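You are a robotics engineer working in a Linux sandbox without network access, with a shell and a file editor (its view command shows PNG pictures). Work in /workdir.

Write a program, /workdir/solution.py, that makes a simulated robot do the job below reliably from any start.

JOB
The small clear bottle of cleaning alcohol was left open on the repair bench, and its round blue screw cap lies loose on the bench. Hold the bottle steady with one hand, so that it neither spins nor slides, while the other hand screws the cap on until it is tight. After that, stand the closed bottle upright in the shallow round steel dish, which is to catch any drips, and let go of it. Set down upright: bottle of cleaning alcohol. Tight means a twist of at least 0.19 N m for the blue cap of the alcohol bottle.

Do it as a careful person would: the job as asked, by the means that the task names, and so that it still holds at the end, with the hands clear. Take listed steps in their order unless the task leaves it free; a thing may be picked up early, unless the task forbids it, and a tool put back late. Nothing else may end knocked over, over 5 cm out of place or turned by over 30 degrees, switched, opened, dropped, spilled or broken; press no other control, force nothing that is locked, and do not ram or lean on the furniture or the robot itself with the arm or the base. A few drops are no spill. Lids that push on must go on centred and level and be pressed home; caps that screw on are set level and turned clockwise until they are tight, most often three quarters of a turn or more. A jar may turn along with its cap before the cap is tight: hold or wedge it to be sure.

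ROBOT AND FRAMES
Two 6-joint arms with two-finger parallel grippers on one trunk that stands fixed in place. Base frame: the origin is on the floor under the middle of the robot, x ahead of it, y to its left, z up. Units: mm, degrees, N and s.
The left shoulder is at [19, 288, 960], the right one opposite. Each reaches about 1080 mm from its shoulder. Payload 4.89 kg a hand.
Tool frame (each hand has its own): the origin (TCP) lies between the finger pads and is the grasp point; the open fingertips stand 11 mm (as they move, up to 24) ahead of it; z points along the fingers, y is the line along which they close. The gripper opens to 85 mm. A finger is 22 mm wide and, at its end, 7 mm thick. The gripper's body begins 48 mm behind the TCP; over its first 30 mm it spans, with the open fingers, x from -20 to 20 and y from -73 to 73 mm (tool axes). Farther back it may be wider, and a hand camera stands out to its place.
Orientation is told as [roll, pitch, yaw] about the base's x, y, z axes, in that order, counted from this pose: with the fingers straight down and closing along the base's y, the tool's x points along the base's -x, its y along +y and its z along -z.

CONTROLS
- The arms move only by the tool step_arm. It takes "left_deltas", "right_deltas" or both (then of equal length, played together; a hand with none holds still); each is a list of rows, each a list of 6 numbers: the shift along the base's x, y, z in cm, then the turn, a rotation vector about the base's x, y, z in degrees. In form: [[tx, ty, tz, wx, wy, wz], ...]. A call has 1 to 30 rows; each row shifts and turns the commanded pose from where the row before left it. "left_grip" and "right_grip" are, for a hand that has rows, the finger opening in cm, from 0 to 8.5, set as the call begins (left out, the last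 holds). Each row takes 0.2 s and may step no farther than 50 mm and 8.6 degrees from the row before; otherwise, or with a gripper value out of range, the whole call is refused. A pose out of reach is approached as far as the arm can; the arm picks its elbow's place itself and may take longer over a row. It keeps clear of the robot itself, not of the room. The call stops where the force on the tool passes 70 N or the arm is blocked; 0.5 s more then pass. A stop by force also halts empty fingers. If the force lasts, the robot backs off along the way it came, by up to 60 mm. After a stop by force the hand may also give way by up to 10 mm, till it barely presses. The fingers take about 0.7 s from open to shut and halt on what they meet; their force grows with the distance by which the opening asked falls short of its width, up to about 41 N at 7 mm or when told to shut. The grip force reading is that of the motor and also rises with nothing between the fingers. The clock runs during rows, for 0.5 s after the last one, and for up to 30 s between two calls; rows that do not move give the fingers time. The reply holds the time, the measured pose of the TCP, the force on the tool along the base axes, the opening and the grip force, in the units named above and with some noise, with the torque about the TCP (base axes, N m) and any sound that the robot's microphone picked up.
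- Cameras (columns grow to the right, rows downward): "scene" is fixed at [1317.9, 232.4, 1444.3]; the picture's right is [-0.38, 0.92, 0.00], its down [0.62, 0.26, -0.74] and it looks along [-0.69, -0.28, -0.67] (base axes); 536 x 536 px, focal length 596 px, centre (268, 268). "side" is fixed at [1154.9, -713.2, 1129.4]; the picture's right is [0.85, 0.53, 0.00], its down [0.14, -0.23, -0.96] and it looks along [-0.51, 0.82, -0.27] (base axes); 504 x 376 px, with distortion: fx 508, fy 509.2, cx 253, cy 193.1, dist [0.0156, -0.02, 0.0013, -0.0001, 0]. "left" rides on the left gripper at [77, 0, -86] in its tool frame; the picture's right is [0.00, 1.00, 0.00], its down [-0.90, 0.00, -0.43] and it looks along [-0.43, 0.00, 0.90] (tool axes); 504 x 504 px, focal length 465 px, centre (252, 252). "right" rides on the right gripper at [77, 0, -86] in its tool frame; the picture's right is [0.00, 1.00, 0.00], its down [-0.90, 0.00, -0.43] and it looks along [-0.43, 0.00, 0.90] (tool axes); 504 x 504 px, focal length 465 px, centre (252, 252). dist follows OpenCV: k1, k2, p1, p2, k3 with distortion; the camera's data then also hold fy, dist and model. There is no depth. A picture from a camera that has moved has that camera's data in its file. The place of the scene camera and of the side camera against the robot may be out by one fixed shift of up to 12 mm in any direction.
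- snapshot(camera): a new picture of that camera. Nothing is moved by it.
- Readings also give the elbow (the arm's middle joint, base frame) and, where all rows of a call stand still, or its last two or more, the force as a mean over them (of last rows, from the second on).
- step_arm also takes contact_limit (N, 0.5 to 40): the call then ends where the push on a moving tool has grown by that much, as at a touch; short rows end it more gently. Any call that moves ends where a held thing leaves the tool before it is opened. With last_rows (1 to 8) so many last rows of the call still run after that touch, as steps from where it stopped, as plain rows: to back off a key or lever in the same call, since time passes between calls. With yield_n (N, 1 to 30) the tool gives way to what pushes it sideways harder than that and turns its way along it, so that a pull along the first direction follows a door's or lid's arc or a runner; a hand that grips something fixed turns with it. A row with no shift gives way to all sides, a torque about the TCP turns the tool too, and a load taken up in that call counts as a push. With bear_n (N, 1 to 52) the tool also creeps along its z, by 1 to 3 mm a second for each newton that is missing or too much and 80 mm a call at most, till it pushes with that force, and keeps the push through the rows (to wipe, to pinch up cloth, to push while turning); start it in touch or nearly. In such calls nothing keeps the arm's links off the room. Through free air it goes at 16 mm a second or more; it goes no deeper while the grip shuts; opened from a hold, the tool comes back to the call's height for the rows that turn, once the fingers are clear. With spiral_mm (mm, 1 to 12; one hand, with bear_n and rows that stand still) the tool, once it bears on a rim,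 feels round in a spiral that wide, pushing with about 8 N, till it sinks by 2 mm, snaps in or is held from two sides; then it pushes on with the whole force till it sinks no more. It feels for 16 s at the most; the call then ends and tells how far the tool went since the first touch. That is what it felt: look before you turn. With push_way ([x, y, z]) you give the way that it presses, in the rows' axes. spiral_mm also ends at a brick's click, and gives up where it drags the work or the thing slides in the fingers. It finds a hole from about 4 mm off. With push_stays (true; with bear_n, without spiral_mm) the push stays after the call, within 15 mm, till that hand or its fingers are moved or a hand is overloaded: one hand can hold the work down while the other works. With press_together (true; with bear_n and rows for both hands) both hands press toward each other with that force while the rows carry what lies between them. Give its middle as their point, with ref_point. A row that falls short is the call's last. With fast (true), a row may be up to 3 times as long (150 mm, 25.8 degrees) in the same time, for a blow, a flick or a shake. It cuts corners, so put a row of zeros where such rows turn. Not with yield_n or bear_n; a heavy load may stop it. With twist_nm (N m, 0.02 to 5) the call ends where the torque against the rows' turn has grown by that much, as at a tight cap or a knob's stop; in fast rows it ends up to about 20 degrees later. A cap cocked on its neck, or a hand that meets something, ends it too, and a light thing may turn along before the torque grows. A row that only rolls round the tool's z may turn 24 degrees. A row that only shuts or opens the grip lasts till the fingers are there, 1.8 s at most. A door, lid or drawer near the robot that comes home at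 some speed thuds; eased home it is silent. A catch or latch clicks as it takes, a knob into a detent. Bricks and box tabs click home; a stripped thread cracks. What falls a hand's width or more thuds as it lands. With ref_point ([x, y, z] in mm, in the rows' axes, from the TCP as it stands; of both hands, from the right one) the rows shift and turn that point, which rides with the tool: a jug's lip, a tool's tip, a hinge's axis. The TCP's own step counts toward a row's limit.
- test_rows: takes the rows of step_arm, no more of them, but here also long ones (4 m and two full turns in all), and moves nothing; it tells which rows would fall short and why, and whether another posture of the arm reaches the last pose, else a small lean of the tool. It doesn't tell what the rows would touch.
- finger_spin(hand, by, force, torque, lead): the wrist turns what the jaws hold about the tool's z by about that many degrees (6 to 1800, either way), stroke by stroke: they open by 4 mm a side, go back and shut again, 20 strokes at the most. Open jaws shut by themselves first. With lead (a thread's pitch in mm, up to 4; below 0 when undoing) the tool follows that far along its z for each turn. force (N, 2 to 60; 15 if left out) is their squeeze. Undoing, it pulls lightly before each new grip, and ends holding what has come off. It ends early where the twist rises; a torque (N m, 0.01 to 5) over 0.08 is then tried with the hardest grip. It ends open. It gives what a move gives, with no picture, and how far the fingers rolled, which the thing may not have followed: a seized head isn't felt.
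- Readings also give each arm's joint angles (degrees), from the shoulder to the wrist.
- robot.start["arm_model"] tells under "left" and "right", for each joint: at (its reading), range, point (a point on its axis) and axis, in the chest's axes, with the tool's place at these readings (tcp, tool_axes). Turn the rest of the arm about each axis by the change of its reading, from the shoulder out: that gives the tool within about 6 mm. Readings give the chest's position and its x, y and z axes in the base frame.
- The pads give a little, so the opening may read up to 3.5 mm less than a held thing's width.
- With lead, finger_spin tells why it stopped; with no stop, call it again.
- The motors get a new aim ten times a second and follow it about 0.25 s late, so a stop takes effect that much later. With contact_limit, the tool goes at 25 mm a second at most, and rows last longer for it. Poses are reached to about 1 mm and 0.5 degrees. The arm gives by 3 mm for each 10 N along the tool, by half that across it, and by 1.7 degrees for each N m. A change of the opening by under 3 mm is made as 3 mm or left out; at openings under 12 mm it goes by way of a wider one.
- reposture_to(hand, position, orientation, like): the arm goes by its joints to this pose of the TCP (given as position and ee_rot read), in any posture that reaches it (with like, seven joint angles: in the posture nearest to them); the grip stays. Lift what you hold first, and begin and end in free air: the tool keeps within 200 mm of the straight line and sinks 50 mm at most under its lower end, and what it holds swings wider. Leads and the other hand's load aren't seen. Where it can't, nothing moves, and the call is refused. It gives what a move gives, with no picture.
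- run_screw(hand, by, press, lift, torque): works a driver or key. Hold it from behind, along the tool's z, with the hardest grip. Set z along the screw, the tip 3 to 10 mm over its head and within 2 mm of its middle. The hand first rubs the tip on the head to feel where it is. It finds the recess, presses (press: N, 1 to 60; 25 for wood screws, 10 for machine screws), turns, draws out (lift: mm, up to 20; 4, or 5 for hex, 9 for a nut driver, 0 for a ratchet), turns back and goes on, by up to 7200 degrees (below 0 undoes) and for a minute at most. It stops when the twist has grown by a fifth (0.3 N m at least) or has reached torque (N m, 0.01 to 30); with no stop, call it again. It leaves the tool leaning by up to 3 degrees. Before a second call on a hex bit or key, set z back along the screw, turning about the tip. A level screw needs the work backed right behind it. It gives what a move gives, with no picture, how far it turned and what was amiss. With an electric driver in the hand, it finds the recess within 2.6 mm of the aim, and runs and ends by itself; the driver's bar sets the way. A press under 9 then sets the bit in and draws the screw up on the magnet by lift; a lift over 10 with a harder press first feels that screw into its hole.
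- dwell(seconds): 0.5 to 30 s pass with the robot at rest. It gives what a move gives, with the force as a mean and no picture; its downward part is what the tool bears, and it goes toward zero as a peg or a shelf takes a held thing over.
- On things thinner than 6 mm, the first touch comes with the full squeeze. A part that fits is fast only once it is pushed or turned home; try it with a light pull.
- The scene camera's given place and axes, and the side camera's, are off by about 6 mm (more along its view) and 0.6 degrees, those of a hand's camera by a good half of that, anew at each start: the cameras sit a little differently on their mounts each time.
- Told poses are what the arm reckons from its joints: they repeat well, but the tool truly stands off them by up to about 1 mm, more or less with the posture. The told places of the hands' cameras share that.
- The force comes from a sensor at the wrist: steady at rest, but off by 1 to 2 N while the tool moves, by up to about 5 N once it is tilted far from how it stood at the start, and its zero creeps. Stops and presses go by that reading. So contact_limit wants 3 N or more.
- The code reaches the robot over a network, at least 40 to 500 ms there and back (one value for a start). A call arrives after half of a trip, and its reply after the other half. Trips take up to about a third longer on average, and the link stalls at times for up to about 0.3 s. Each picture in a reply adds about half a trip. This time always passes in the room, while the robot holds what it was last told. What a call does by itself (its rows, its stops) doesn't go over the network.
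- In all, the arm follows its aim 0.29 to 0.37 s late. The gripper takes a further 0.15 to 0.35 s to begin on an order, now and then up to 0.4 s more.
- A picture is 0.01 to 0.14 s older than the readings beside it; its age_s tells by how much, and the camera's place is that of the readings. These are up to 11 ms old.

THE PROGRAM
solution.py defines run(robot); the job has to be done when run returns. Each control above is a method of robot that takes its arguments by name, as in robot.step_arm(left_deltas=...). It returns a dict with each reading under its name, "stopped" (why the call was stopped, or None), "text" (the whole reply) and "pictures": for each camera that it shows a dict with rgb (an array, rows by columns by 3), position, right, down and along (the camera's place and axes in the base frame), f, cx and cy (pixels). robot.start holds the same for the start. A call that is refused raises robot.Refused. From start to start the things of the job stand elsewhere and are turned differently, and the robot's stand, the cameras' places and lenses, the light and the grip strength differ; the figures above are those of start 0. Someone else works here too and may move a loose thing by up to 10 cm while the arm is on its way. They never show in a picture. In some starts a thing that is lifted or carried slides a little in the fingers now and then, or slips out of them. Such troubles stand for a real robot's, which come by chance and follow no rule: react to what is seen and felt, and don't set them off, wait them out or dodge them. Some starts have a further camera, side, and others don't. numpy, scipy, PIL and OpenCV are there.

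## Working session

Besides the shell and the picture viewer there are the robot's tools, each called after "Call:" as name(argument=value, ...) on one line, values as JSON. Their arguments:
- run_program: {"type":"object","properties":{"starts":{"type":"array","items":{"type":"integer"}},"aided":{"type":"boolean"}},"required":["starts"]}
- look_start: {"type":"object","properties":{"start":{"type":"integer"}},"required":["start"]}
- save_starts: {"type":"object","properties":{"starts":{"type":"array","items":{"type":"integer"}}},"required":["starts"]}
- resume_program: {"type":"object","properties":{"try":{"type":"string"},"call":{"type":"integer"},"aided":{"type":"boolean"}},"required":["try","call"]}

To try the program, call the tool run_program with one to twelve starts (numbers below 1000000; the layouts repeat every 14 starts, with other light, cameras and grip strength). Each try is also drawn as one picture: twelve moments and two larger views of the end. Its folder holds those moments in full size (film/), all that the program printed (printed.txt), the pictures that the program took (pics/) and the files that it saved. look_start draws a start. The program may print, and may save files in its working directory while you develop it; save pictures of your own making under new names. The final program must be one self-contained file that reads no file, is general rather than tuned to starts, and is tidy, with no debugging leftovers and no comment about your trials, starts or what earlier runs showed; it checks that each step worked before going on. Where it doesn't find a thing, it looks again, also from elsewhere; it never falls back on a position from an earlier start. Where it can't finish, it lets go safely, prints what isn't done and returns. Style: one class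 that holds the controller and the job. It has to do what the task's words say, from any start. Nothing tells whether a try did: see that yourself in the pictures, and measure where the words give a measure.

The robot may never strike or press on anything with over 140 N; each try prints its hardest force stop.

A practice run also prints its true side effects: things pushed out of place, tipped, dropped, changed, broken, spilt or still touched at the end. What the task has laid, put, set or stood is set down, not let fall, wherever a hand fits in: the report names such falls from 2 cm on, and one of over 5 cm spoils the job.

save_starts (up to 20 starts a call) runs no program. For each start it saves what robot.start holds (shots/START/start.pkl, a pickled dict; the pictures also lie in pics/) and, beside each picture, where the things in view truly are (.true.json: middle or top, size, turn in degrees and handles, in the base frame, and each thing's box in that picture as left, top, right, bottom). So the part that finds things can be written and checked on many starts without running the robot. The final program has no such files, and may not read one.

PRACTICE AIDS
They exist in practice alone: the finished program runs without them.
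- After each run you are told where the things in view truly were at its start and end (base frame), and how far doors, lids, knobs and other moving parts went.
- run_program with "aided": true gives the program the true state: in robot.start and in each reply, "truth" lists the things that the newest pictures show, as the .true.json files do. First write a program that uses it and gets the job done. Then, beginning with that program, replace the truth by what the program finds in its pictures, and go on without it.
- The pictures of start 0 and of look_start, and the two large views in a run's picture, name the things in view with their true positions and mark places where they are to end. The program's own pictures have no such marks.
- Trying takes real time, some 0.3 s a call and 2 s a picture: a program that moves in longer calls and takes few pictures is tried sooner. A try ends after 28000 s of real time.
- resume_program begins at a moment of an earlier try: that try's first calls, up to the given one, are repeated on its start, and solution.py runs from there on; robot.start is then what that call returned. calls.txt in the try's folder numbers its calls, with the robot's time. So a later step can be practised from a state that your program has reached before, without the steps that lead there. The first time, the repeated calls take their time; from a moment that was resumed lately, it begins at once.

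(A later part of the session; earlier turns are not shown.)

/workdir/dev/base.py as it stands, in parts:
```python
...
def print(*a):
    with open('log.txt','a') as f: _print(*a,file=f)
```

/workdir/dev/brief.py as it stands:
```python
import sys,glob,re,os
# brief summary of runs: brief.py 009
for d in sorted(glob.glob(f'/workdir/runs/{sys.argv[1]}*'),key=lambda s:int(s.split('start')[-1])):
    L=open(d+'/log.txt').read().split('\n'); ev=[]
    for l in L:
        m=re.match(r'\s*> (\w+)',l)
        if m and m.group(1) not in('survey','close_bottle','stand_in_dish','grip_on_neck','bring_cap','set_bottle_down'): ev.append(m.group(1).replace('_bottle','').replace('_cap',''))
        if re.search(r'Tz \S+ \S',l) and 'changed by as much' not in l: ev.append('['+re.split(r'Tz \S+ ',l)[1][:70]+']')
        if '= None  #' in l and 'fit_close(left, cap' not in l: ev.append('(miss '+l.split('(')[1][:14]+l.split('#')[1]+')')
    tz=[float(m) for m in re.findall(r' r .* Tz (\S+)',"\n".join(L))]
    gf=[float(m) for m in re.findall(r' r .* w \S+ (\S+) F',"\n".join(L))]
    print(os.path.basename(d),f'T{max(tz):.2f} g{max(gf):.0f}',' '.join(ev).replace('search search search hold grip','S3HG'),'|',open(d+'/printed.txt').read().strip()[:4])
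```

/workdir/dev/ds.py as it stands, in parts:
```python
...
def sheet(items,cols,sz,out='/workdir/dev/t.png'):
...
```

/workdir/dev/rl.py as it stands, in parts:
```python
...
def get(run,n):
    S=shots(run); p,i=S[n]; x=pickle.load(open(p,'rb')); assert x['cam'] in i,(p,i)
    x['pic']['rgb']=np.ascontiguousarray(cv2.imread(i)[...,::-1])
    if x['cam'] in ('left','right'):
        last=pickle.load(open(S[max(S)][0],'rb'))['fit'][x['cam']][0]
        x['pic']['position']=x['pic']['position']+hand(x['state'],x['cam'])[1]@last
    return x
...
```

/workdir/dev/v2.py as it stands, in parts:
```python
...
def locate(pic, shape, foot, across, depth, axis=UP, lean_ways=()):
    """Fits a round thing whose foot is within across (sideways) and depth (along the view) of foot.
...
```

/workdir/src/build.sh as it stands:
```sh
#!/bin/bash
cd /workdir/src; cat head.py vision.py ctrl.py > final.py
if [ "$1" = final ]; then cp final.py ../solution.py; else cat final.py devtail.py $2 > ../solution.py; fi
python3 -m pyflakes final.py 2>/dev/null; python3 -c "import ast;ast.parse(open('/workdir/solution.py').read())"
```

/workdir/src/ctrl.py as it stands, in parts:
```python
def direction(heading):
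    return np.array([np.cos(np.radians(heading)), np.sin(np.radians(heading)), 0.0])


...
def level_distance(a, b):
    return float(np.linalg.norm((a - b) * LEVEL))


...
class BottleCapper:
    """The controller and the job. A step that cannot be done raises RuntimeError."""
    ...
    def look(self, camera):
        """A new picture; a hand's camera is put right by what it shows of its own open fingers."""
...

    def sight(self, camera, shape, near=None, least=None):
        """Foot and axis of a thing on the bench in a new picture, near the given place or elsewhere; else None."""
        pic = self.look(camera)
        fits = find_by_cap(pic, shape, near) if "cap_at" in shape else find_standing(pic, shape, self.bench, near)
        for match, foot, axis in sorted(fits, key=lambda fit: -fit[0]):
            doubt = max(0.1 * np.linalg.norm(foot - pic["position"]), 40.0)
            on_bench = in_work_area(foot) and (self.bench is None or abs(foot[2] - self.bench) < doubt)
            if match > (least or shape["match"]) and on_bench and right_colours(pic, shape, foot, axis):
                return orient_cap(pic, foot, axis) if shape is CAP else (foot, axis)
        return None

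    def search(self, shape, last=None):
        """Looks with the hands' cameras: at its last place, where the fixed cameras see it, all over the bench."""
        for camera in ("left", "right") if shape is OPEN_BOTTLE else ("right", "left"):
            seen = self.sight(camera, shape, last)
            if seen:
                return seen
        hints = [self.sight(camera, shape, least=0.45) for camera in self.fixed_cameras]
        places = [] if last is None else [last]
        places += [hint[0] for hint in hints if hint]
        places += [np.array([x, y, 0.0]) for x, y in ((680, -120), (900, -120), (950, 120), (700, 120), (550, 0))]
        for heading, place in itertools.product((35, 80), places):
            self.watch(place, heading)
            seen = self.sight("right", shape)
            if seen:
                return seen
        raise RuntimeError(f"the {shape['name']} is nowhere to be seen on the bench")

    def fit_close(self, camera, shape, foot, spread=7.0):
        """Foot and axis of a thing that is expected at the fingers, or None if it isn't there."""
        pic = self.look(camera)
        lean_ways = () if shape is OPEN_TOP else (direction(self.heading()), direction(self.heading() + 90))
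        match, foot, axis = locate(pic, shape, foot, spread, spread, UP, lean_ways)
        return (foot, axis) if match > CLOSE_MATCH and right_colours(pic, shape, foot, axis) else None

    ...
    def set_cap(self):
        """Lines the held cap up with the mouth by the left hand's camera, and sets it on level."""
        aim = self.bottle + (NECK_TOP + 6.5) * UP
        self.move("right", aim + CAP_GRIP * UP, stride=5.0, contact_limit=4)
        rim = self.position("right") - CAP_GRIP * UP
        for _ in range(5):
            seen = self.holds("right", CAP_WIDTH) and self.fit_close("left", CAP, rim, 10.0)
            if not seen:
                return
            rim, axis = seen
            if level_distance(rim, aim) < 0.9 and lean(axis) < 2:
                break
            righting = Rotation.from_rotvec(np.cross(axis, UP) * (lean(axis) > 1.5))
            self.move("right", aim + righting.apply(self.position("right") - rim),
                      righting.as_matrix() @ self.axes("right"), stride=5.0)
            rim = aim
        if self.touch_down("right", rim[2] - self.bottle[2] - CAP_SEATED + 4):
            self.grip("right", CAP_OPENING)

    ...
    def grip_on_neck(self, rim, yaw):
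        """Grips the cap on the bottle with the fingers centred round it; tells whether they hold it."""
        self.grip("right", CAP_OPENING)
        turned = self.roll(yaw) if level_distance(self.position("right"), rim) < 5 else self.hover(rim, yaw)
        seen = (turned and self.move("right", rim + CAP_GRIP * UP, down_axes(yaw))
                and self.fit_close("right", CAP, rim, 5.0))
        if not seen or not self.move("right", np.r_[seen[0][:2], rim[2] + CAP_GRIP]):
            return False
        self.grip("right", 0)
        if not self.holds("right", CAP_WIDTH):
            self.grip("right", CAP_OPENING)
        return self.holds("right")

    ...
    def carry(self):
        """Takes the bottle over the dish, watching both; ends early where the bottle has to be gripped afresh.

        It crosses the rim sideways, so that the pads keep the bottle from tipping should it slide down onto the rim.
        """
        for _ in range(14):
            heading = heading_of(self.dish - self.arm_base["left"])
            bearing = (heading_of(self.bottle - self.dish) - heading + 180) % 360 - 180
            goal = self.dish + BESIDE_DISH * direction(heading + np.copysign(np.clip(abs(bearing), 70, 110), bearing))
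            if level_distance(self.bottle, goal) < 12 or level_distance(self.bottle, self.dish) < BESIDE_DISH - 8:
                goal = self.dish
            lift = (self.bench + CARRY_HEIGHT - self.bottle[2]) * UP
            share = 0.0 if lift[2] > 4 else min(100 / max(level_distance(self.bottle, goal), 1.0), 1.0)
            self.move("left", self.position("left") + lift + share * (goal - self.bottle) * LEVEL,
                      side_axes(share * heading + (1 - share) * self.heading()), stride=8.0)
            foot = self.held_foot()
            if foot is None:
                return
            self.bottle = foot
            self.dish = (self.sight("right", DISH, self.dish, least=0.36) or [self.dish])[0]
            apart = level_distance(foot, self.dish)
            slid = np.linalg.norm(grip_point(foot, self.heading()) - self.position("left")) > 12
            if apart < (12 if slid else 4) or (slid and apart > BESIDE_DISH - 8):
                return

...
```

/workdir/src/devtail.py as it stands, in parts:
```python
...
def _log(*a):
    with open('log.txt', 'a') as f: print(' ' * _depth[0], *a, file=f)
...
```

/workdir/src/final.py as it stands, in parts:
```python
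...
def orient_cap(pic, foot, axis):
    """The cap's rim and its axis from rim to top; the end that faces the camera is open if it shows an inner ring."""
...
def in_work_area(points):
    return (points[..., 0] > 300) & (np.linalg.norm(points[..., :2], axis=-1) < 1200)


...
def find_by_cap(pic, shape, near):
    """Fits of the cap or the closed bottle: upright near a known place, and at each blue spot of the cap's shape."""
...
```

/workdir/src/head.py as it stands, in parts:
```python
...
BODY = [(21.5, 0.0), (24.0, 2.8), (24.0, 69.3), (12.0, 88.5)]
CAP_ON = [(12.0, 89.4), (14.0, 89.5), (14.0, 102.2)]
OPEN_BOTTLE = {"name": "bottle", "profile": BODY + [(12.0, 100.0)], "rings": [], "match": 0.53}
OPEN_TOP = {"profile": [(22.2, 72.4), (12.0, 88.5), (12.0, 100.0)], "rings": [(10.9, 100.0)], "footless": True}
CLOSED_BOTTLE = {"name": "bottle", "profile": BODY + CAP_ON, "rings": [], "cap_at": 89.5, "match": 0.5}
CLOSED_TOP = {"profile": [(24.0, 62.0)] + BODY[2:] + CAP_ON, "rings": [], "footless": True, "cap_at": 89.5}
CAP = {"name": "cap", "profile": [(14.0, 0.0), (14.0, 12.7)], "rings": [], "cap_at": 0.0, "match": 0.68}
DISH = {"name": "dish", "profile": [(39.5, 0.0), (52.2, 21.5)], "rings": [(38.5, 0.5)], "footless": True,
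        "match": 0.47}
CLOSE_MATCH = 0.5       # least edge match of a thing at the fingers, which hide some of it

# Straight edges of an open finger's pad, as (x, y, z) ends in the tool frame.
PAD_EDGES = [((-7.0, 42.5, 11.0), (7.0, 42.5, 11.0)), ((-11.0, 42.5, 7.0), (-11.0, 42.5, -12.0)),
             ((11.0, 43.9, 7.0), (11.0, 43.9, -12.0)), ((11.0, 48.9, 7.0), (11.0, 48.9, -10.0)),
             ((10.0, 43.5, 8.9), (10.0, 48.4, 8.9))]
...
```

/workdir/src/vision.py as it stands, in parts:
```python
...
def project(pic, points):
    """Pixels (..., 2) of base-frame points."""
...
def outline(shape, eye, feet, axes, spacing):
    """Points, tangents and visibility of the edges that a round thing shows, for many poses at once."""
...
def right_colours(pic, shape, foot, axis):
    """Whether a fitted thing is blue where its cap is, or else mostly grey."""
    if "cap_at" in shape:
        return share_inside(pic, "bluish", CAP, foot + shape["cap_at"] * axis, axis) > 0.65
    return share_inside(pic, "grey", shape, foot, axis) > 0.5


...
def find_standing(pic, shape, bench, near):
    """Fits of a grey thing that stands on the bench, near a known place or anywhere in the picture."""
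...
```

```bash
cd /workdir/dev; python3 brief.py 017 | cut -c1-400
```

```text
017_start42 T0.30 g40 search (miss right, cap, No2  0.59 0.65 0.59 0.62 0.62 0.67) S3HG pick search approach grip set screw search carry [stopped in row 6 (left hand): the held thing left the tool; the comman] search hold grip search carry search | Done
017_start43 T0.31 g30 search S3HG pick search approach grip set screw search carry search | Done
017_start44 T0.35 g42 search (miss right, cap, No2 ) S3HG pick search shift regrip grip pick search shift regrip grip pick search approach grip set screw search carry search | Done
017_start45 T0.34 g39 search S3HG pick search approach grip set screw search carry search | Done
017_start46 T0.35 g22 search (miss right, cap, No2 ) (miss left, cap, Non3 ) S3HG pick search approach grip set screw search carry [stopped in row 6 (left hand): the held thing left the tool; the comman] search (miss right, bottle,72  0.00 0.22 0.36 0.36 0.26 0.29 0.38) hold grip search carry search | Done
017_start47 T0.35 g28 search S3HG pick search approach grip set screw search carry search | Done
017_start48 T0.30 g26 search S3HG pick search approach grip set screw search carry search (miss right, bottle,75  0.42) hold grip search carry search | Done
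017_start49 T0.34 g30 search (miss right, cap, No2 ) S3HG pick search approach grip set screw search carry search | Done
017_start50 T0.33 g42 search (miss right, cap, No2 ) S3HG pick search approach grip set screw search carry search | Done
017_start51 T0.36 g23 search S3HG pick search approach grip set screw search carry (miss right, dish, [70  0.21 0.19 0.19 0.18) search | Done
017_start52 T0.35 g28 search S3HG pick search approach grip set screw search carry search | Done
017_start53 T0.36 g43 search S3HG pick search shift regrip grip pick search approach grip set screw search carry search | Done
```

View /workdir/runs/017_start44/film.png

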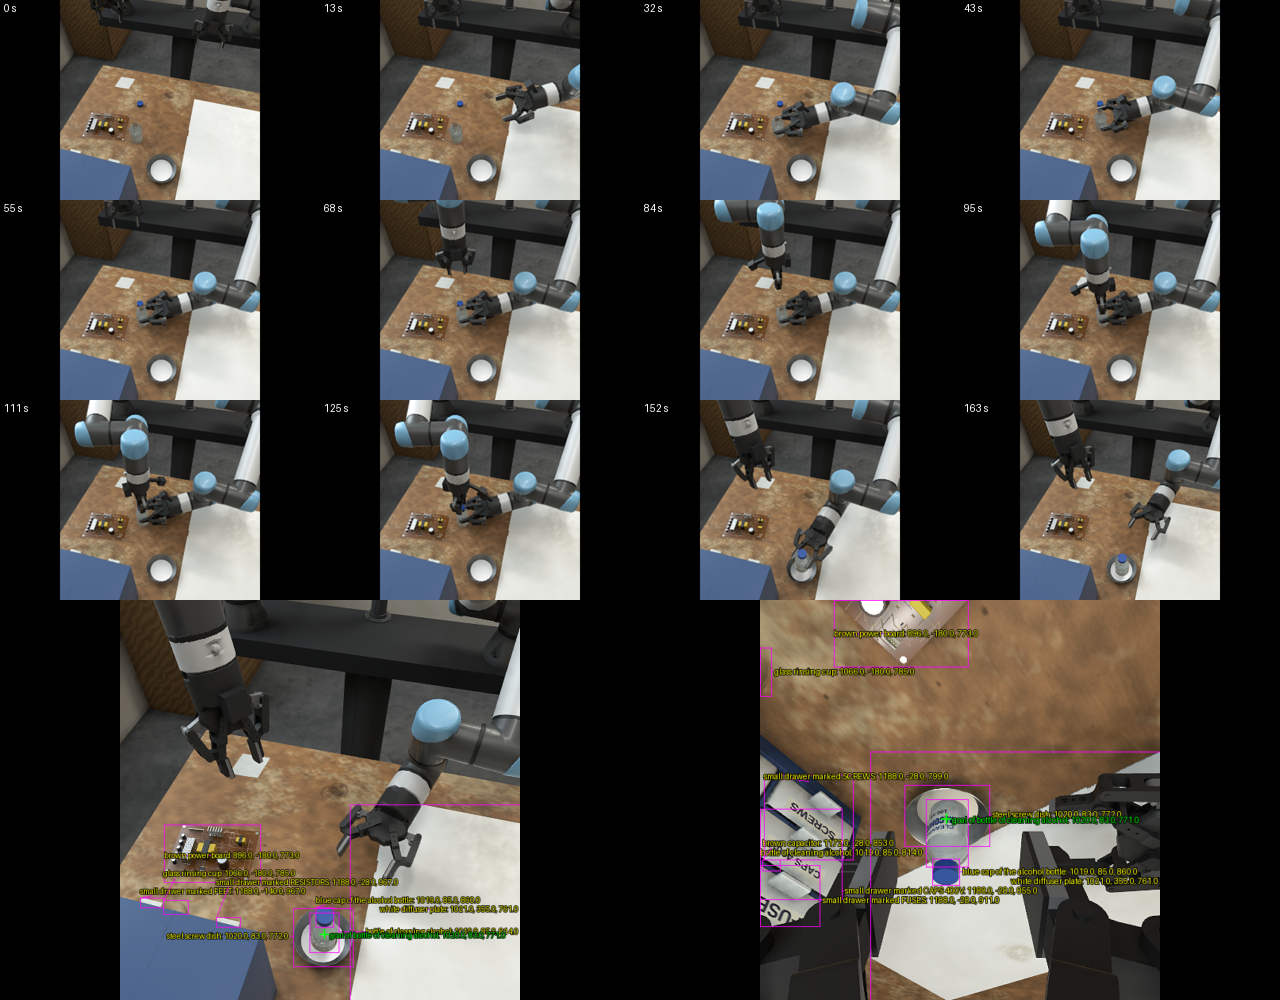

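```bash
cd /workdir/dev; sed -n '/> stand_in_dish/,$p' ../runs/017_start48/log.txt | cut -c1-190 | head -48; echo; sed -n '/> stand_in_dish/,$p' ../runs/017_start51/log.txt | cut -c1-190; cat rl.py
```

```text
 > stand_in_dish t=84.8
    63 t=87.2 r [715.7, 15.5, 974.3] [0.0, -0.1, -31.4] w 44.8 0.1 F [0.5, -0.1, -0.8] Tz 0.0 
    64 t=89.1 r [715.7, 15.6, 974.2] [0.1, -0.1, 55.1] w 44.8 0.1 F [0.4, -0.1, 0.0] Tz -0.02 
    65 t=91.3 r [822.0, -139.9, 1040.4] [-0.2, -15.0, 55.0] w 44.8 0.0 F [1.0, -0.5, -0.2] Tz 0.04 
  > search t=91.3
   . sight(right, dish, [933.9  19.1 758.5]) = ([931.1  19.1 759.6], [0. 0. 1.])  #66  0.84 0.84 0.28 0.23
  < search(dish, [933.9  19.1 758.5]) = ([931.1  19.1 759.6], [0. 0. 1.])
  > carry t=91.3
     67 t=94.8 l [712.4, 18.7, 853.8] [-0.3, 79.6, 148.3] w 34.7 24.5 F [-2.1, 0.4, 8.5] Tz -0.02 
   . fit_close(left, cap, [715.8  16.6 889.3], 12.0) = None  #68  0.25
   . fit_close(left, cap, [715.8  16.6 869.3], 12.0) = ([725.4  10.4 849. ], [0. 0. 1.])  #69  0.93
   . sight(right, dish, [931.1  19.1 759.6]) = ([931.2  19.3 759.6], [0. 0. 1.])  #70  0.84 0.84 0.28 0.23
  < carry() = None
  > set_bottle_down t=94.8
     71 t=98.3 l [712.7, 18.5, 856.9] [-0.3, 79.8, 148.2] w 31.1 16.5 F [-1.0, 0.2, 3.5] Tz -0.04 stopped in row 2 (left hand): the force on the tool changed by as much as was asked; the com
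     72 t=100.7 l [712.6, 18.5, 857.0] [-0.3, 79.7, 148.2] w 85.1 0.1 F [0.1, -0.3, -2.3] Tz -0.03 
     73 t=102.6 l [661.4, 49.6, 858.3] [-0.4, 79.0, 148.2] w 85.1 0.1 F [0.6, -0.8, -2.3] Tz 0.01 
     74 t=103.9 l [605.9, 83.2, 883.6] [-0.4, 79.0, 148.1] w 85.1 0.0 F [0.1, -0.7, -2.2] Tz 0.02 
  < set_bottle_down() = None
  > search t=103.9
   . sight(right, bottle, [716.   16.4 761.6]) = None  #75  0.42
   . sight(left, bottle, [716.   16.4 761.6]) = ([726.6   9.9 758.9], [0. 0. 1.])  #76  0.77 0.77
  < search(bottle, [716.   16.4 761.6]) = ([726.6   9.9 758.9], [0. 0. 1.])
  . sight(right, dish, [931.2  19.3 759.6]) = ([931.2  19.2 759.6], [0. 0. 1.])  #77  0.84 0.84 0.28 0.23
    78 t=106.6 l [606.0, 83.3, 913.8] [-0.4, 79.0, 148.2] w 85.1 0.3 F [0.2, -0.6, -2.4] Tz 0.01 
  > hold_bottle t=106.6
   . plan() = ([726.6   9.9 758.9], -31.6)  #78 
     79 t=107.7 l [577.9, 101.2, 912.3] [-0.4, 79.0, 148.1] w 85.1 0.1 F [0.2, -0.7, -2.1] Tz 0.02 
   . sight(left, bottle, [726.6   9.9 758.9]) = ([726.6   9.5 759.3], [0. 0. 1.])  #80  0.78 0.78
     81 t=109.7 l [617.3, 77.2, 823.4] [-0.4, 78.9, 147.6] w 85.1 0.1 F [-0.1, -0.4, -1.8] Tz 0.02 
   . sight(left, bottle, [726.6   9.5 759.3]) = ([726.9  10.2 759.2], [0. 0. 1.])  #82  0.74 0.74
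     83 t=111.4 l [663.8, 49.7, 813.4] [-0.4, 78.9, 148.2] w 85.1 0.1 F [-0.2, 0.0, -1.9] Tz -0.02 
   . sight(left, bottle, [726.9  10.2 759.2]) = ([726.   10.8 759.5], [0. 0. 1.])  #84  0.72 0.72
   > grip_bottle t=111.4
      85 t=113.9 l [723.0, 12.9, 813.0] [2.1, 79.0, 150.6] w 85.1 0.0 F [-0.4, -0.1, -2.3] Tz 0.01 
    . fit_close(left, top, [726.   10.8 759.5], 12.0) = ([724.6  10.7 759.7], [0. 0. 1.])  #86  0.69
      87 t=116.0 l [721.2, 11.6, 814.0] [-0.5, 79.0, 148.1] w 85.1 0.1 F [0.1, -0.3, -1.6] Tz -0.01 
      88 t=118.5 l [721.4, 11.9, 814.2] [-0.3, 79.0, 148.1] w 46.5 26.0 F [0.3, -0.6, -1.9] Tz 0.0 
    . fit_close(left, top, [724.6  10.7 759.7]) = ([724.6   9.3 759.4], [-0.  0.  1.])  #89  0.65
   < grip_bottle(-31.6) = True
  < hold_bottle() = None
  > search t=118.5
   . sight(right, dish, [931.2  19.2 759.6]) = ([931.2  19.2 759.6], [0. 0. 1.])  #90  0.84 0.84 0.28 0.23
  < search(dish, [931.2  19.2 759.6]) = ([931.2  19.2 759.6], [0. 0. 1.])
  > carry t=118.5
     91 t=121.9 l [720.9, 12.3, 849.5] [-0.4, 79.0, 148.0] w 46.5 25.8 F [0.2, -0.5, -3.3] Tz -0.03 
   . fit_close(left, cap, [724.3  10.2 885. ], 12.0) = ([724.   10.4 884.1], [0. 0. 1.])  #92  0.90
   . sight(right, dish, [931.2  19.2 759.6]) = ([931.2  19.2 759.6], [0. 0. 1.])  #93  0.84 0.84 0.28 0.23

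 > stand_in_dish t=80.8
    58 t=83.1 r [785.4, 69.4, 975.4] [-0.4, 0.1, -61.3] w 44.9 0.1 F [0.3, 0.4, -0.6] Tz -0.01 
    59 t=85.2 r [785.9, 69.8, 975.2] [-0.3, 0.2, 55.0] w 44.9 0.2 F [-0.2, 0.1, 0.4] Tz 0.0 
    60 t=87.0 r [845.7, -14.8, 1039.9] [0.2, -15.2, 54.8] w 44.9 0.0 F [0.0, 0.6, -0.5] Tz -0.01 
  > search t=87.0
   . sight(right, dish, [1033.5  185.3  758.6]) = ([1026.6  183.2  759.8], [0. 0. 1.])  #61  0.70 0.70 0.19 0.15
  < search(dish, [1033.5  185.3  758.6]) = ([1026.6  183.2  759.8], [0. 0. 1.])
  > carry t=87.0
     62 t=89.6 l [784.2, 74.7, 847.8] [0.2, 78.8, 118.7] w 47.5 22.7 F [0.9, -1.7, 0.5] Tz 0.0 
   . fit_close(left, cap, [786.1  71.2 883.3], 12.0) = ([786.2  70.6 883.9], [ 0. -0.  1.])  #63  0.88
   . sight(right, dish, [1026.6  183.2  759.8]) = ([1026.7  183.4  759.8], [0. 0. 1.])  #64  0.70 0.70 0.24 0.34
     65 t=95.0 l [882.1, 96.0, 848.3] [0.1, 79.1, 142.3] w 47.5 22.9 F [0.1, -1.2, -0.5] Tz 0.18 
   . fit_close(left, cap, [885.3  93.5 883.8], 12.0) = ([885.4  93.5 884. ], [ 0. -0.  1.])  #66  0.92
   . sight(right, dish, [1026.7  183.4  759.8]) = ([1026.7  183.3  759.8], [0. 0. 1.])  #67  0.71 0.71 0.21 0.23
     68 t=100.2 l [977.9, 117.1, 847.8] [0.0, 79.3, 166.3] w 47.5 22.6 F [-0.8, -1.1, -1.2] Tz 0.26 
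   . fit_close(left, cap, [981.8 116.2 883.3], 12.0) = ([982.1 115.9 884. ], [ 0. -0.  1.])  #69  0.91
   . sight(right, dish, [1026.7  183.3  759.8]) = None  #70  0.21 0.19 0.19 0.18
     71 t=104.9 l [1023.2, 184.3, 848.1] [0.4, 78.5, 166.7] w 47.5 22.4 F [-0.2, -1.3, -1.1] Tz 0.26 
   . fit_close(left, cap, [1027.1  183.4  883.6], 12.0) = ([1027.5  183.3  884. ], [ 0. -0.  1.])  #72  0.92
   . sight(right, dish, [1026.7  183.3  759.8]) = ([1026.6  179.6  759.8], [0. 0. 1.])  #73  0.44 0.44 0.24 0.22
  < carry() = None
  > set_bottle_down t=104.9
     74 t=109.8 l [1023.7, 184.5, 817.3] [0.6, 78.9, 166.9] w 47.5 23.0 F [0.0, -0.9, 0.8] Tz 0.19 stopped in row 13 (left hand): the force on the tool changed by as much as was asked; the c
     75 t=111.5 l [1023.7, 184.5, 817.5] [-1.1, 78.6, 165.2] w 84.7 0.0 F [-0.7, -1.3, 0.3] Tz 0.27 
     76 t=113.5 l [964.2, 199.0, 822.1] [-1.1, 78.6, 165.2] w 84.7 0.1 F [-0.1, -1.4, 0.3] Tz 0.26 
     77 t=114.8 l [901.4, 214.2, 847.5] [-1.1, 78.6, 165.2] w 84.7 0.0 F [-0.2, -1.3, 0.8] Tz 0.24 
  < set_bottle_down() = None
  > search t=114.8
   . sight(right, bottle, [1027.6  183.6  761.8]) = ([1028.8  187.4  761.9], [0. 0. 1.])  #78  0.67 0.67 0.40 0.44 0.51 0.39 0.69
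  < search(bottle, [1027.6  183.6  761.8]) = ([1028.8  187.4  761.9], [0. 0. 1.])
  . sight(right, dish, [1026.6  179.6  759.8]) = ([1026.7  183.4  759.8], [0. 0. 1.])  #79  0.51 0.51 0.18 0.18
 < stand_in_dish() = None
import glob,pickle,cv2,os,sys,numpy as np
sys.path.insert(0,'/workdir/dev'); from ds import sheet,hand
def shots(run):
    """call number -> dict(pic,state,cam,truth), calibrated as in the run"""
    d=run if run.startswith('/') else '/workdir/runs/'+run
    ps=sorted(glob.glob(d+'/p[0-9]*.pkl')); ims=[f for f in sorted(glob.glob(d+'/pics/*.png')) if not os.path.basename(f).startswith('000')]
    ims=ims[len(ims)-len(ps):]
    return {int(os.path.basename(p)[1:-4]):(p,i) for p,i in zip(ps,ims)}
def get(run,n):
    S=shots(run); p,i=S[n]; x=pickle.load(open(p,'rb')); assert x['cam'] in i,(p,i)
    x['pic']['rgb']=np.ascontiguousarray(cv2.imread(i)[...,::-1])
    if x['cam'] in ('left','right'):
        last=pickle.load(open(S[max(S)][0],'rb'))['fit'][x['cam']][0]
        x['pic']['position']=x['pic']['position']+hand(x['state'],x['cam'])[1]@last
    return x
if __name__=='__main__':
    it=[]
    for a in sys.argv[3:]:
        run,ns=a.split(':')
        for n in ns.split(','): it.append((f"{run.split('start')[-1]} #{n}",get(run,int(n))['pic']['rgb']))
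    sheet(it,int(sys.argv[1]),int(sys.argv[2]))
```

```bash
cd /workdir/src; cat inj1.py; ls ../runs | sed 's/_start.*//' | uniq -c; cat ../dev/moved.py
```

```text
# ---- dev: drop tests over the rim (own fingers opened a little) ----
def run(robot):
    j = BottleCapper(robot)
    j.survey(); j.hold_bottle(); j.close_bottle()
    j.watch(j.dish, 55); j.dish = j.search(DISH, j.dish)[0]
    _log('READY', j._n)
    home = j.bottle.copy()
    for side, apart in [(90, 70), (90, 58), (90, 46), (90, 32), (0, 32), (0, 46), (0, 70), (0, 58)]:
        j.dish = j.search(DISH, j.dish)[0]
        h = heading_of(j.dish - j.arm_base['left'])
        spot = j.dish + apart * direction(h + 180 - side)
        j.move('left', j.position('left') + (j.bench + CARRY_HEIGHT - j.bottle[2]) * UP, stride=10)
        j.move('left', grip_point(np.r_[spot[:2], j.bench + CARRY_HEIGHT], h), side_axes(h), stride=15)
        if j.holds('left', 47):
            j.grip('left', 51); j.grip('left', 0); j.call('dwell', seconds=0.5)
        _log('TEST', side, apart, j.state['left_gripper_width'], j.state['left_wrist_force'])
        a = j.sight('left', CAP); b = j.sight('right', CLOSED_BOTTLE, least=0.3)
        # bring it back upright on the bench for the next test
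        t = [v for k, v in j._truth.items() if k.startswith('bottle')][0]
        if not j.holds('left') or not a: break
        rim, axis = a; foot = rim - 89.5 * axis
        j.move('left', j.position('left') + 30 * UP, stride=8)
        back = j.dish - 120 * direction(h)
        r = Rotation.from_rotvec(unit(np.cross(axis, UP)) * np.radians(lean(axis)) * (0.5 if axis @ direction(h) > 0.2 else 1))
        j.move('left', np.r_[back[:2], j.bench + 40] + r.apply(j.position('left') - 30 * UP - foot), r.as_matrix() @ j.axes('left'), stride=10)
        j.look('right')
        j.touch_down('left', 50); j.grip('left', 85)
        j.move('left', j.position('left') - 80 * direction(h) + 40 * UP)
        j.bottle = back; j.find_bottle(); j.rise('left', 154); j.hold_bottle()
      1 002
      1 003
      1 004
      1 005
      1 006
     12 007
      2 008
     12 009
      1 010
     12 011
      1 012
      1 013
      1 014
      8 015
      9 016
     12 017
import sys,glob,re,json,numpy as np
def truth(s):
    T={}
    for f in glob.glob(f'/workdir/shots/{s%14}/pics/*.true.json'):
        for t in json.load(open(f))['things']: T[{'bot':'bottle','blu':'cap','ste':'dish'}.get(t['name'][:3],'x')]=np.array(t['centre'][:2])
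    return T
for d in sorted(sum((glob.glob(f'/workdir/runs/{a}*') for a in sys.argv[1:]),[])):
    s=int(d.split('start')[-1]); T=truth(s); out={}
    for l in open(d+'/log.txt'):
        m=re.search(r'< search\((\w+).* = \(\[(.*?)\]',l)
        if m and m.group(1) not in out: out[m.group(1)]=round(float(np.linalg.norm(np.array(m.group(2).split(),float)[:2]-T[m.group(1)])))
    if not out or max(out.values())>9: print(s,out)
```

```bash
cd /workdir/dev; cat > st.py <<'E'
import glob,re,sys,collections,numpy as np
rows=collections.defaultdict(list)
for d in sum((glob.glob(f'/workdir/runs/{a}*') for a in sys.argv[1:]),[]):
    L=open(d+'/log.txt').read().split('\n'); ctx=[]
    for l in L:
        m=re.match(r'\s*> (\w+)',l)
        if m: ctx.append(m.group(1))
        if re.match(r'\s*< (\w+)',l) and ctx: ctx.pop()
        m=re.match(r'\s*\. (sight|fit_close)\((\w+), (\w+)(.*?)\) = (.*?)  #(\d+)(.*)',l)
        if m:
            sc=[float(x) for x in m.group(7).split()]
            rows[(m.group(1),m.group(2),m.group(3),'/'.join(c for c in ctx[-2:]))].append((max(sc) if sc else 0,m.group(5)!='None',sc,d.split('/')[-1][:3]+'s'+d.split('start')[-1]+'#'+m.group(6)))
for k,v in sorted(rows.items()):
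    ok=sorted((x[0],x[3]) for x in v if x[1]); no=sorted(((x[0],x[3]) for x in v if not x[1]),reverse=True)
    print(k,'ok',len(ok),ok[:2],'| miss',len(no),no[:2])
    if k[2] in('dish',):
        f=sorted(((max([s for s in x[2] if s<x[0]-0.03] or [0]),x[3]) for x in v),reverse=True); print('     false',f[:5])
E
python3 st.py 017 011 016 | cut -c1-230
```

```text
('fit_close', 'left', 'cap', 'close_bottle') ok 60 [(0.76, '011s36#58'), (0.78, '017s53#73')] | miss 126 [(0.61, '011s37#31'), (0.6, '011s31#31')]
('fit_close', 'left', 'cap', 'close_bottle/set_cap') ok 51 [(0.64, '017s53#51'), (0.65, '016s3#125')] | miss 16 [(0.72, '011s32#35'), (0.72, '011s32#260')]
('fit_close', 'left', 'cap', 'stand_in_dish/carry') ok 132 [(0.85, '011s30#94'), (0.85, '016s7#218')] | miss 9 [(0.58, '016s3#157'), (0.58, '016s3#156')]
('fit_close', 'left', 'top', 'close_bottle') ok 126 [(0.55, '016s10#66'), (0.58, '017s50#19')] | miss 0 []
('fit_close', 'left', 'top', 'hold_bottle/grip_bottle') ok 92 [(0.59, '017s50#15'), (0.59, '017s50#17')] | miss 2 [(0.5, '011s37#16'), (0.5, '011s33#15')]
('fit_close', 'left', 'top', 'pick_cap/shift_bottle') ok 48 [(0.55, '016s10#70'), (0.55, '016s10#72')] | miss 1 [(0.49, '011s37#36')]
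('fit_close', 'left', 'top', 'regrip_bottle/grip_bottle') ok 31 [(0.55, '016s10#64'), (0.56, '016s10#61')] | miss 1 [(0.51, '011s37#57')]
('fit_close', 'right', 'cap', 'screw/grip_on_neck') ok 30 [(0.79, '016s10#182'), (0.8, '017s46#48')] | miss 0 []
('sight', 'left', 'bottle', 'hold_bottle') ok 105 [(0.63, '011s36#7'), (0.64, '016s11#8')] | miss 0 []
('sight', 'left', 'bottle', 'hold_bottle/search') ok 0 [] | miss 2 [(0.36, '011s37#19'), (0.28, '011s33#18')]
('sight', 'left', 'bottle', 'regrip_bottle/hold_bottle') ok 3 [(0.69, '011s37#65'), (0.71, '011s37#67')] | miss 0 []
('sight', 'left', 'bottle', 'regrip_bottle/search') ok 0 [] | miss 1 [(0.33, '011s37#60')]
('sight', 'left', 'bottle', 'stand_in_dish/hold_bottle') ok 33 [(0.72, '016s11#203'), (0.72, '017s42#74')] | miss 0 []
('sight', 'left', 'bottle', 'stand_in_dish/search') ok 3 [(0.77, '016s3#164'), (0.77, '017s46#73')] | miss 0 []
('sight', 'left', 'bottle', 'survey/search') ok 33 [(0.64, '016s11#5'), (0.65, '011s36#4')] | miss 0 []
('sight', 'left', 'cap', 'pick_cap/search') ok 0 [] | miss 18 [(0.67, '016s9#77'), (0.49, '016s9#93')]
('sight', 'left', 'cap', 'survey/search') ok 9 [(0.89, '017s42#3'), (0.89, '017s44#3')] | miss 1 [(0, '017s46#3')]
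('sight', 'right', 'bottle', 'hold_bottle/search') ok 2 [(0.74, '011s33#19'), (0.74, '011s37#20')] | miss 0 []
('sight', 'right', 'bottle', 'regrip_bottle/search') ok 1 [(0.8, '011s37#61')] | miss 0 []
('sight', 'right', 'bottle', 'stand_in_dish/search') ok 38 [(0.65, '017s42#66'), (0.68, '011s34#140')] | miss 3 [(0.42, '017s48#75'), (0.38, '017s46#72')]
('sight', 'right', 'cap', 'close_bottle/pick_cap') ok 60 [(0.9, '011s32#125'), (0.9, '011s32#150')] | miss 0 []
('sight', 'right', 'cap', 'pick_cap/approach_cap') ok 128 [(0.79, '016s6#65'), (0.81, '016s6#63')] | miss 14 [(0.21, '016s9#166'), (0.19, '016s9#281')]
('sight', 'right', 'cap', 'pick_cap/search') ok 126 [(0.78, '016s6#71'), (0.79, '016s7#130')] | miss 18 [(0.5, '016s10#40'), (0.34, '016s9#233')]
('sight', 'right', 'cap', 'survey/search') ok 45 [(0.61, '011s34#2'), (0.63, '011s37#2')] | miss 10 [(0.67, '017s42#2'), (0.61, '011s39#2')]
('sight', 'right', 'dish', 'stand_in_dish') ok 41 [(0.51, '017s51#79'), (0.52, '011s37#136')] | miss 0 []
     false [(0.31, '017s50#80'), (0.31, '011s40#79'), (0.29, '017s48#108'), (0.28, '017s48#77'), (0.28, '017s46#107')]
('sight', 'right', 'dish', 'stand_in_dish/carry') ok 130 [(0.39, '011s37#127'), (0.4, '011s30#95')] | miss 2 [(0.35, '016s2#165'), (0.21, '017s51#70')]
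     false [(0.48, '017s49#67'), (0.47, '017s49#70'), (0.47, '011s41#63'), (0.45, '016s3#180'), (0.37, '016s7#207')]
('sight', 'right', 'dish', 'stand_in_dish/search') ok 41 [(0.7, '017s51#61'), (0.73, '011s37#118')] | miss 0 []
     false [(0.39, '017s47#63'), (0.36, '011s38#78'), (0.36, '011s37#118'), (0.34, '017s49#64'), (0.3, '017s50#62')]
('sight', 'right', 'dish', 'survey/search') ok 33 [(0.57, '017s51#6'), (0.6, '011s37#5')] | miss 0 []
     false [(0.42, '017s53#6'), (0.42, '016s7#7'), (0.42, '011s40#5'), (0.41, '011s35#5'), (0.4, '017s52#6')]
('sight', 'scene', 'cap', 'pick_cap/search') ok 4 [(0.57, '016s10#42'), (0.66, '016s6#43')] | miss 14 [(0, '016s9#94'), (0, '016s9#78')]
('sight', 'scene', 'cap', 'survey/search') ok 1 [(0.8, '017s46#4')] | miss 0 []
('sight', 'side', 'cap', 'pick_cap/search') ok 3 [(0.62, '016s6#44'), (0.71, '016s10#43')] | miss 15 [(0.98, '016s9#61'), (0.63, '016s9#44')]
('sight', 'side', 'cap', 'survey/search') ok 1 [(0.86, '017s46#5')] | miss 0 []
```

```bash
cd /workdir/dev; cat ../src/head.py ../src/vision.py > v2.py; cat > d1.py <<'E'
import sys,numpy as np,cv2
from rl import get
from ds import sheet
import v2
it=[]
for a in sys.argv[1:]:
    run,n=a.split('#'); run=run.replace('s','_start'); x=get(run,int(n)); pic=x['pic']
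    fits=v2.find_standing(pic,v2.DISH,759.5,None)
    im=pic['rgb'].copy()
    for m,f,ax in fits:
        p,_,s=v2.outline(v2.DISH,pic['position'],f[None],ax,3.0)
        for u,v in v2.project(pic,p[s]): cv2.circle(im,(int(u),int(v)),1,(0,255,0) if m==max(q[0] for q in fits) else (255,0,0),-1)
        print(a,round(m,2),f.round(),v2.right_colours(pic,v2.DISH,f,ax))
    it.append((a,im))
sheet(it,3,400)
E
python3 d1.py 017s49#67 011s41#63 016s3#180 017s53#6 016s7#7 017s51#70
```

```text
017s49#67 0.83 [977.  94. 760.] True
011s41#63 0.82 [869.  48. 760.] True
016s3#180 0.82 [940.  77. 760.] True
016s3#180 0.22 [1180.    9.  760.] True
017s53#6 0.68 [963.  26. 760.] True
017s53#6 0.37 [1174.  -16.  760.] False
016s7#7 0.67 [965.  91. 760.] True
016s7#7 0.35 [1108.   30.  760.] True
017s51#70 0.19 [997. 236. 760.] True
017s51#70 0.19 [993. 295. 760.] True
```

View /workdir/dev/t.png

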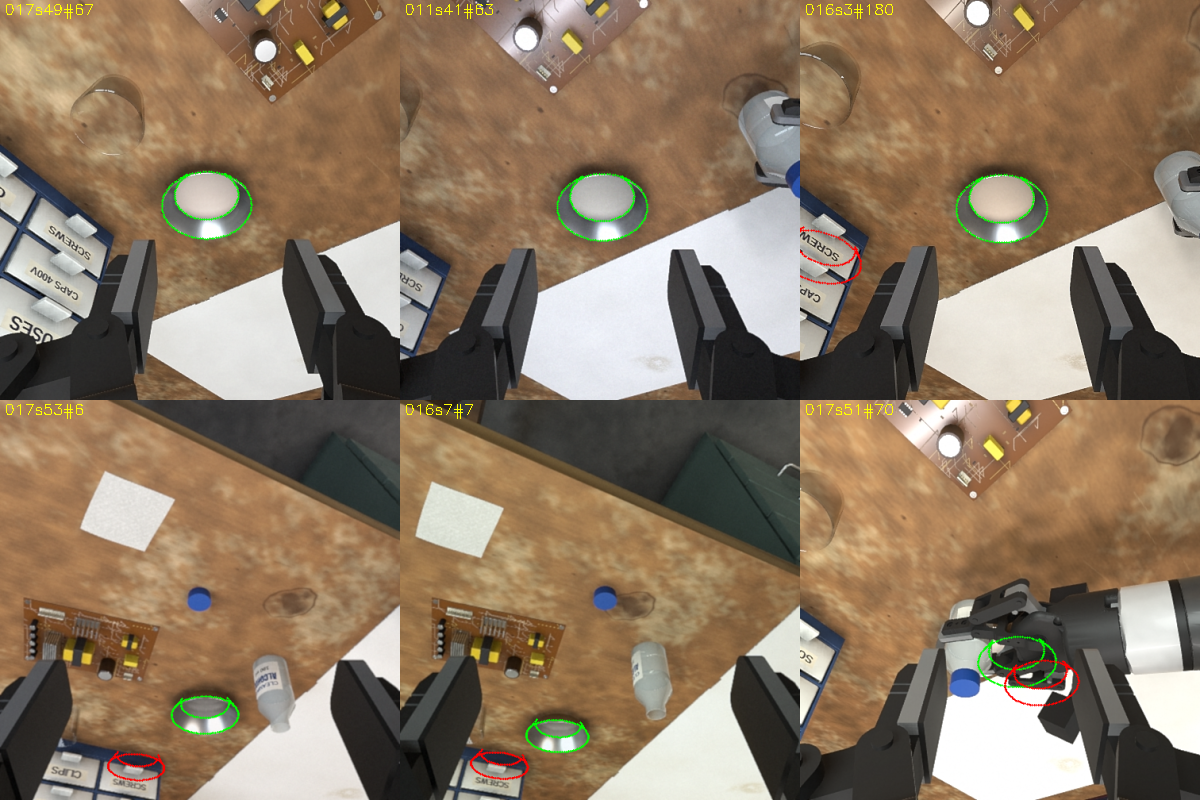

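```bash
cd /workdir/dev; cat > d2.py <<'E'
import sys,glob,re,numpy as np
from rl import get
import v2
for d in sorted(glob.glob('/workdir/runs/017*')+glob.glob('/workdir/runs/011*')):
    run=d.split('/')[-1]; L=open(d+'/log.txt').read()
    m=re.search(r'fit_close\(left, top, \[(.*?)\].*?#(\d+)(.*)',L); foot=np.array(m.group(1).split(),float); n=int(m.group(2))
    x=get(run,n); pic=x['pic']; out=[]
    side=np.array(pic['right'])*[1,1,0]; fw=np.cross([0,0,1],side)
    for off in (0*side,30*side,-30*side,60*fw,-60*fw,22*side+22*fw):
        mt,f,ax=v2.locate(pic,v2.OPEN_TOP,foot+off,12,12)
        out.append(f"{mt:.2f}{'*' if np.linalg.norm(f-foot)<4 else ' '}{'' if v2.right_colours(pic,v2.OPEN_TOP,f,ax) else 'c'}")
    print(run,m.group(3),out)
E
python3 d2.py
```

```text
011_start30   0.74 ['0.74*', '0.26 c', '0.18 c', '0.27 ', '0.17 ', '0.24 c']
011_start31   0.70 ['0.70*', '0.19 c', '0.22 c', '0.30 ', '0.16 ', '0.25 c']
011_start32   0.73 ['0.73*', '0.19 c', '0.20 c', '0.36 c', '0.15 ', '0.18 c']
011_start33   0.73 ['0.73*', '0.20 c', '0.27 ', '0.27 c', '0.16 ', '0.21 c']
011_start34   0.76 ['0.76*', '0.27 c', '0.24 c', '0.35 c', '0.19 ', '0.23 c']
011_start35   0.77 ['0.77*', '0.18 c', '0.16 c', '0.31 c', '0.16 ', '0.17 c']
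011_start36   0.64 ['0.64*', '0.17 c', '0.19 ', '0.28 c', '0.18 ', '0.20 ']
011_start37   0.70 ['0.70*', '0.25 c', '0.17 c', '0.30 c', '0.16 ', '0.25 c']
011_start38   0.68 ['0.68*', '0.19 c', '0.19 c', '0.26 ', '0.16 ', '0.26 ']
011_start39   0.61 ['0.61*', '0.18 c', '0.21 ', '0.26 c', '0.22 ', '0.17 c']
011_start40   0.71 ['0.71*', '0.24 c', '0.25 ', '0.29 c', '0.23 ', '0.22 c']
011_start41   0.74 ['0.74*', '0.25 c', '0.23 ', '0.35 ', '0.14 ', '0.26 c']
017_start42   0.73 ['0.73*', '0.18 c', '0.18 c', '0.29 c', '0.13 c', '0.29 c']
017_start43   0.76 ['0.76*', '0.22 c', '0.26 c', '0.23 c', '0.16 ', '0.23 c']
017_start44   0.77 ['0.77*', '0.26 c', '0.16 c', '0.25 c', '0.19 ', '0.29 c']
017_start45   0.74 ['0.74*', '0.15 c', '0.21 c', '0.31 ', '0.16 ', '0.22 c']
017_start46   0.74 ['0.74*', '0.18 c', '0.21 c', '0.36 ', '0.16 ', '0.20 c']
017_start47   0.72 ['0.72*', '0.20 c', '0.26 ', '0.26 c', '0.14 ', '0.21 c']
017_start48   0.75 ['0.75*', '0.27 c', '0.24 c', '0.34 c', '0.18 ', '0.22 c']
017_start49   0.74 ['0.74*', '0.21 c', '0.36 c', '0.32 ', '0.14 ', '0.18 c']
017_start50   0.59 ['0.59*', '0.20 c', '0.21 ', '0.27 c', '0.25 ', '0.22 ']
017_start51   0.75 ['0.75*', '0.17 ', '0.23 c', '0.28 c', '0.15 ', '0.19 c']
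017_start52   0.69 ['0.68*', '0.19 c', '0.22 c', '0.25 ', '0.15 ', '0.30 ']
017_start53   0.65 ['0.65*', '0.18 c', '0.20 c', '0.28 c', '0.15 ', '0.28 c']
```

```bash
cd /workdir/src; python3 - <<'E'
s=open('ctrl.py').read()
def rep(a,b):
    global s
    assert s.count(a)==1,(s.count(a),a)
    s=s.replace(a,b)
a=s.index('    def sight'); b=s.index('    def search')
s=s[:a]+'''    def sight(self, camera, shape, near=None):
        """Foot and axis of a thing on the bench in a new picture, near the given place or elsewhere; else None."""
        pic = self.look(camera)
        fits = find_by_cap(pic, shape, near) if "cap_at" in shape else find_standing(pic, shape, self.bench, near)
        for match, foot, axis in sorted(fits, key=lambda fit: -fit[0]):
            doubt = max(0.1 * np.linalg.norm(foot - pic["position"]), 40.0)
            on_bench = in_work_area(foot) and (self.bench is None or abs(foot[2] - self.bench) < doubt)
            least = 0.45 if camera in self.fixed_cameras else shape["match"]
            if shape is DISH and near is not None and level_distance(foot, near) < 12:
                least = 0.36  # the hand and the bottle may hide much of it
            if match > least and on_bench and right_colours(pic, shape, foot, axis):
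                return orient_cap(pic, foot, axis) if shape is CAP else (foot, axis)
        return None

'''+s[b:]
rep('self.sight(camera, shape, least=0.45)','self.sight(camera, shape)')
s=s.replace(', least=0.36)',')')
rep('match > CLOSE_MATCH and','match > shape["match"] and')
s=s.replace('fit_close("left", CAP,','fit_close("left", CLOSE_CAP,').replace('fit_close("right", CAP,','fit_close("right", CLOSE_CAP,')
open('ctrl.py','w').write(s)
h=open('head.py').read()
a=h.index('OPEN_BOTTLE ='); b=h.index('# Straight edges')
h=h[:a]+'''OPEN_BOTTLE = {"name": "bottle", "profile": BODY + [(12.0, 100.0)], "rings": [], "match": 0.53}
CLOSED_BOTTLE = {"name": "bottle", "profile": BODY + CAP_ON, "rings": [], "cap_at": 89.5, "match": 0.5}
CAP = {"name": "cap", "profile": [(14.0, 0.0), (14.0, 12.7)], "rings": [], "cap_at": 0.0, "match": 0.68}
DISH = {"name": "dish", "profile": [(39.5, 0.0), (52.2, 21.5)], "rings": [(38.5, 0.5)], "footless": True, "match": 0.47}

# The same at the fingers, which hide some of them.
OPEN_TOP = {"profile": [(22.2, 72.4), BODY[-1], (12.0, 100.0)], "rings": [(10.9, 100.0)], "footless": True,
            "match": 0.42}
CLOSED_TOP = {**CLOSED_BOTTLE, "profile": [(24.0, 62.0)] + BODY[2:] + CAP_ON, "footless": True, "match": 0.42}
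CLOSE_CAP = {**CAP, "match": 0.5}

'''+h[b:]
open('head.py','w').write(h)
open('inj5.py','w').write('''

# ---- dev: a thing is believed elsewhere for its first sightings (as if it had been moved after them) ----
_sight = BottleCapper.sight
_plan = {}
def sight(self, camera, shape, near=None):
    if not _plan:
        rng = np.random.default_rng(int(self.robot.start['right_position'][0] * 10 + self.robot.start['pictures']['scene']['position'][0] * 10) + 1)
        for name, ks in (('bottle', (1, 2)), ('cap', (2, 3, 4)), ('dish', (2, 3, 4))):
            _plan[name] = [int(rng.choice(ks)), rng.uniform(40, 100) * direction(rng.uniform(0, 360))]
        _log('DROP ghosts', {k: (v[0], v[1].round()) for k, v in _plan.items()})
    r = _sight(self, camera, shape, near)
    p = _plan[shape['name']]
    if r and p[0] > 0 and shape is not CLOSED_BOTTLE:
        p[0] -= 1
        _log('ghost', shape['name'], p[0])
        return r[0] + p[1], r[1]
    return r
BottleCapper.sight = sight
''')
E
./build.sh dev inj5.py; awk 'length>120{print FILENAME": "FNR": "length}' final.py; grep -n "least\|CLOSE_" final.py
```

```text
20:# Round things: (radius, height) profile from the foot up, inner rings that show from above, least edge match.
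32:CLOSE_CAP = {**CAP, "match": 0.5}
466:        """Goes straight up to at least this height over the bench."""
529:            least = 0.45 if camera in self.fixed_cameras else shape["match"]
531:                least = 0.36  # the hand and the bottle may hide much of it
532:            if match > least and on_bench and right_colours(pic, shape, foot, axis):
776:            seen = self.holds("right", CAP_WIDTH) and self.fit_close("left", CLOSE_CAP, rim, 10.0)
806:                and self.fit_close("right", CLOSE_CAP, rim, 5.0))
847:            on_neck = self.fit_close("left", CLOSE_CAP, self.bottle + (CAP_SEATED + 2) * UP)
880:            seen = self.holds("left") and self.fit_close("left", CLOSE_CAP, firm + (CAP_TIGHT - slide) * UP, 12.0)
```

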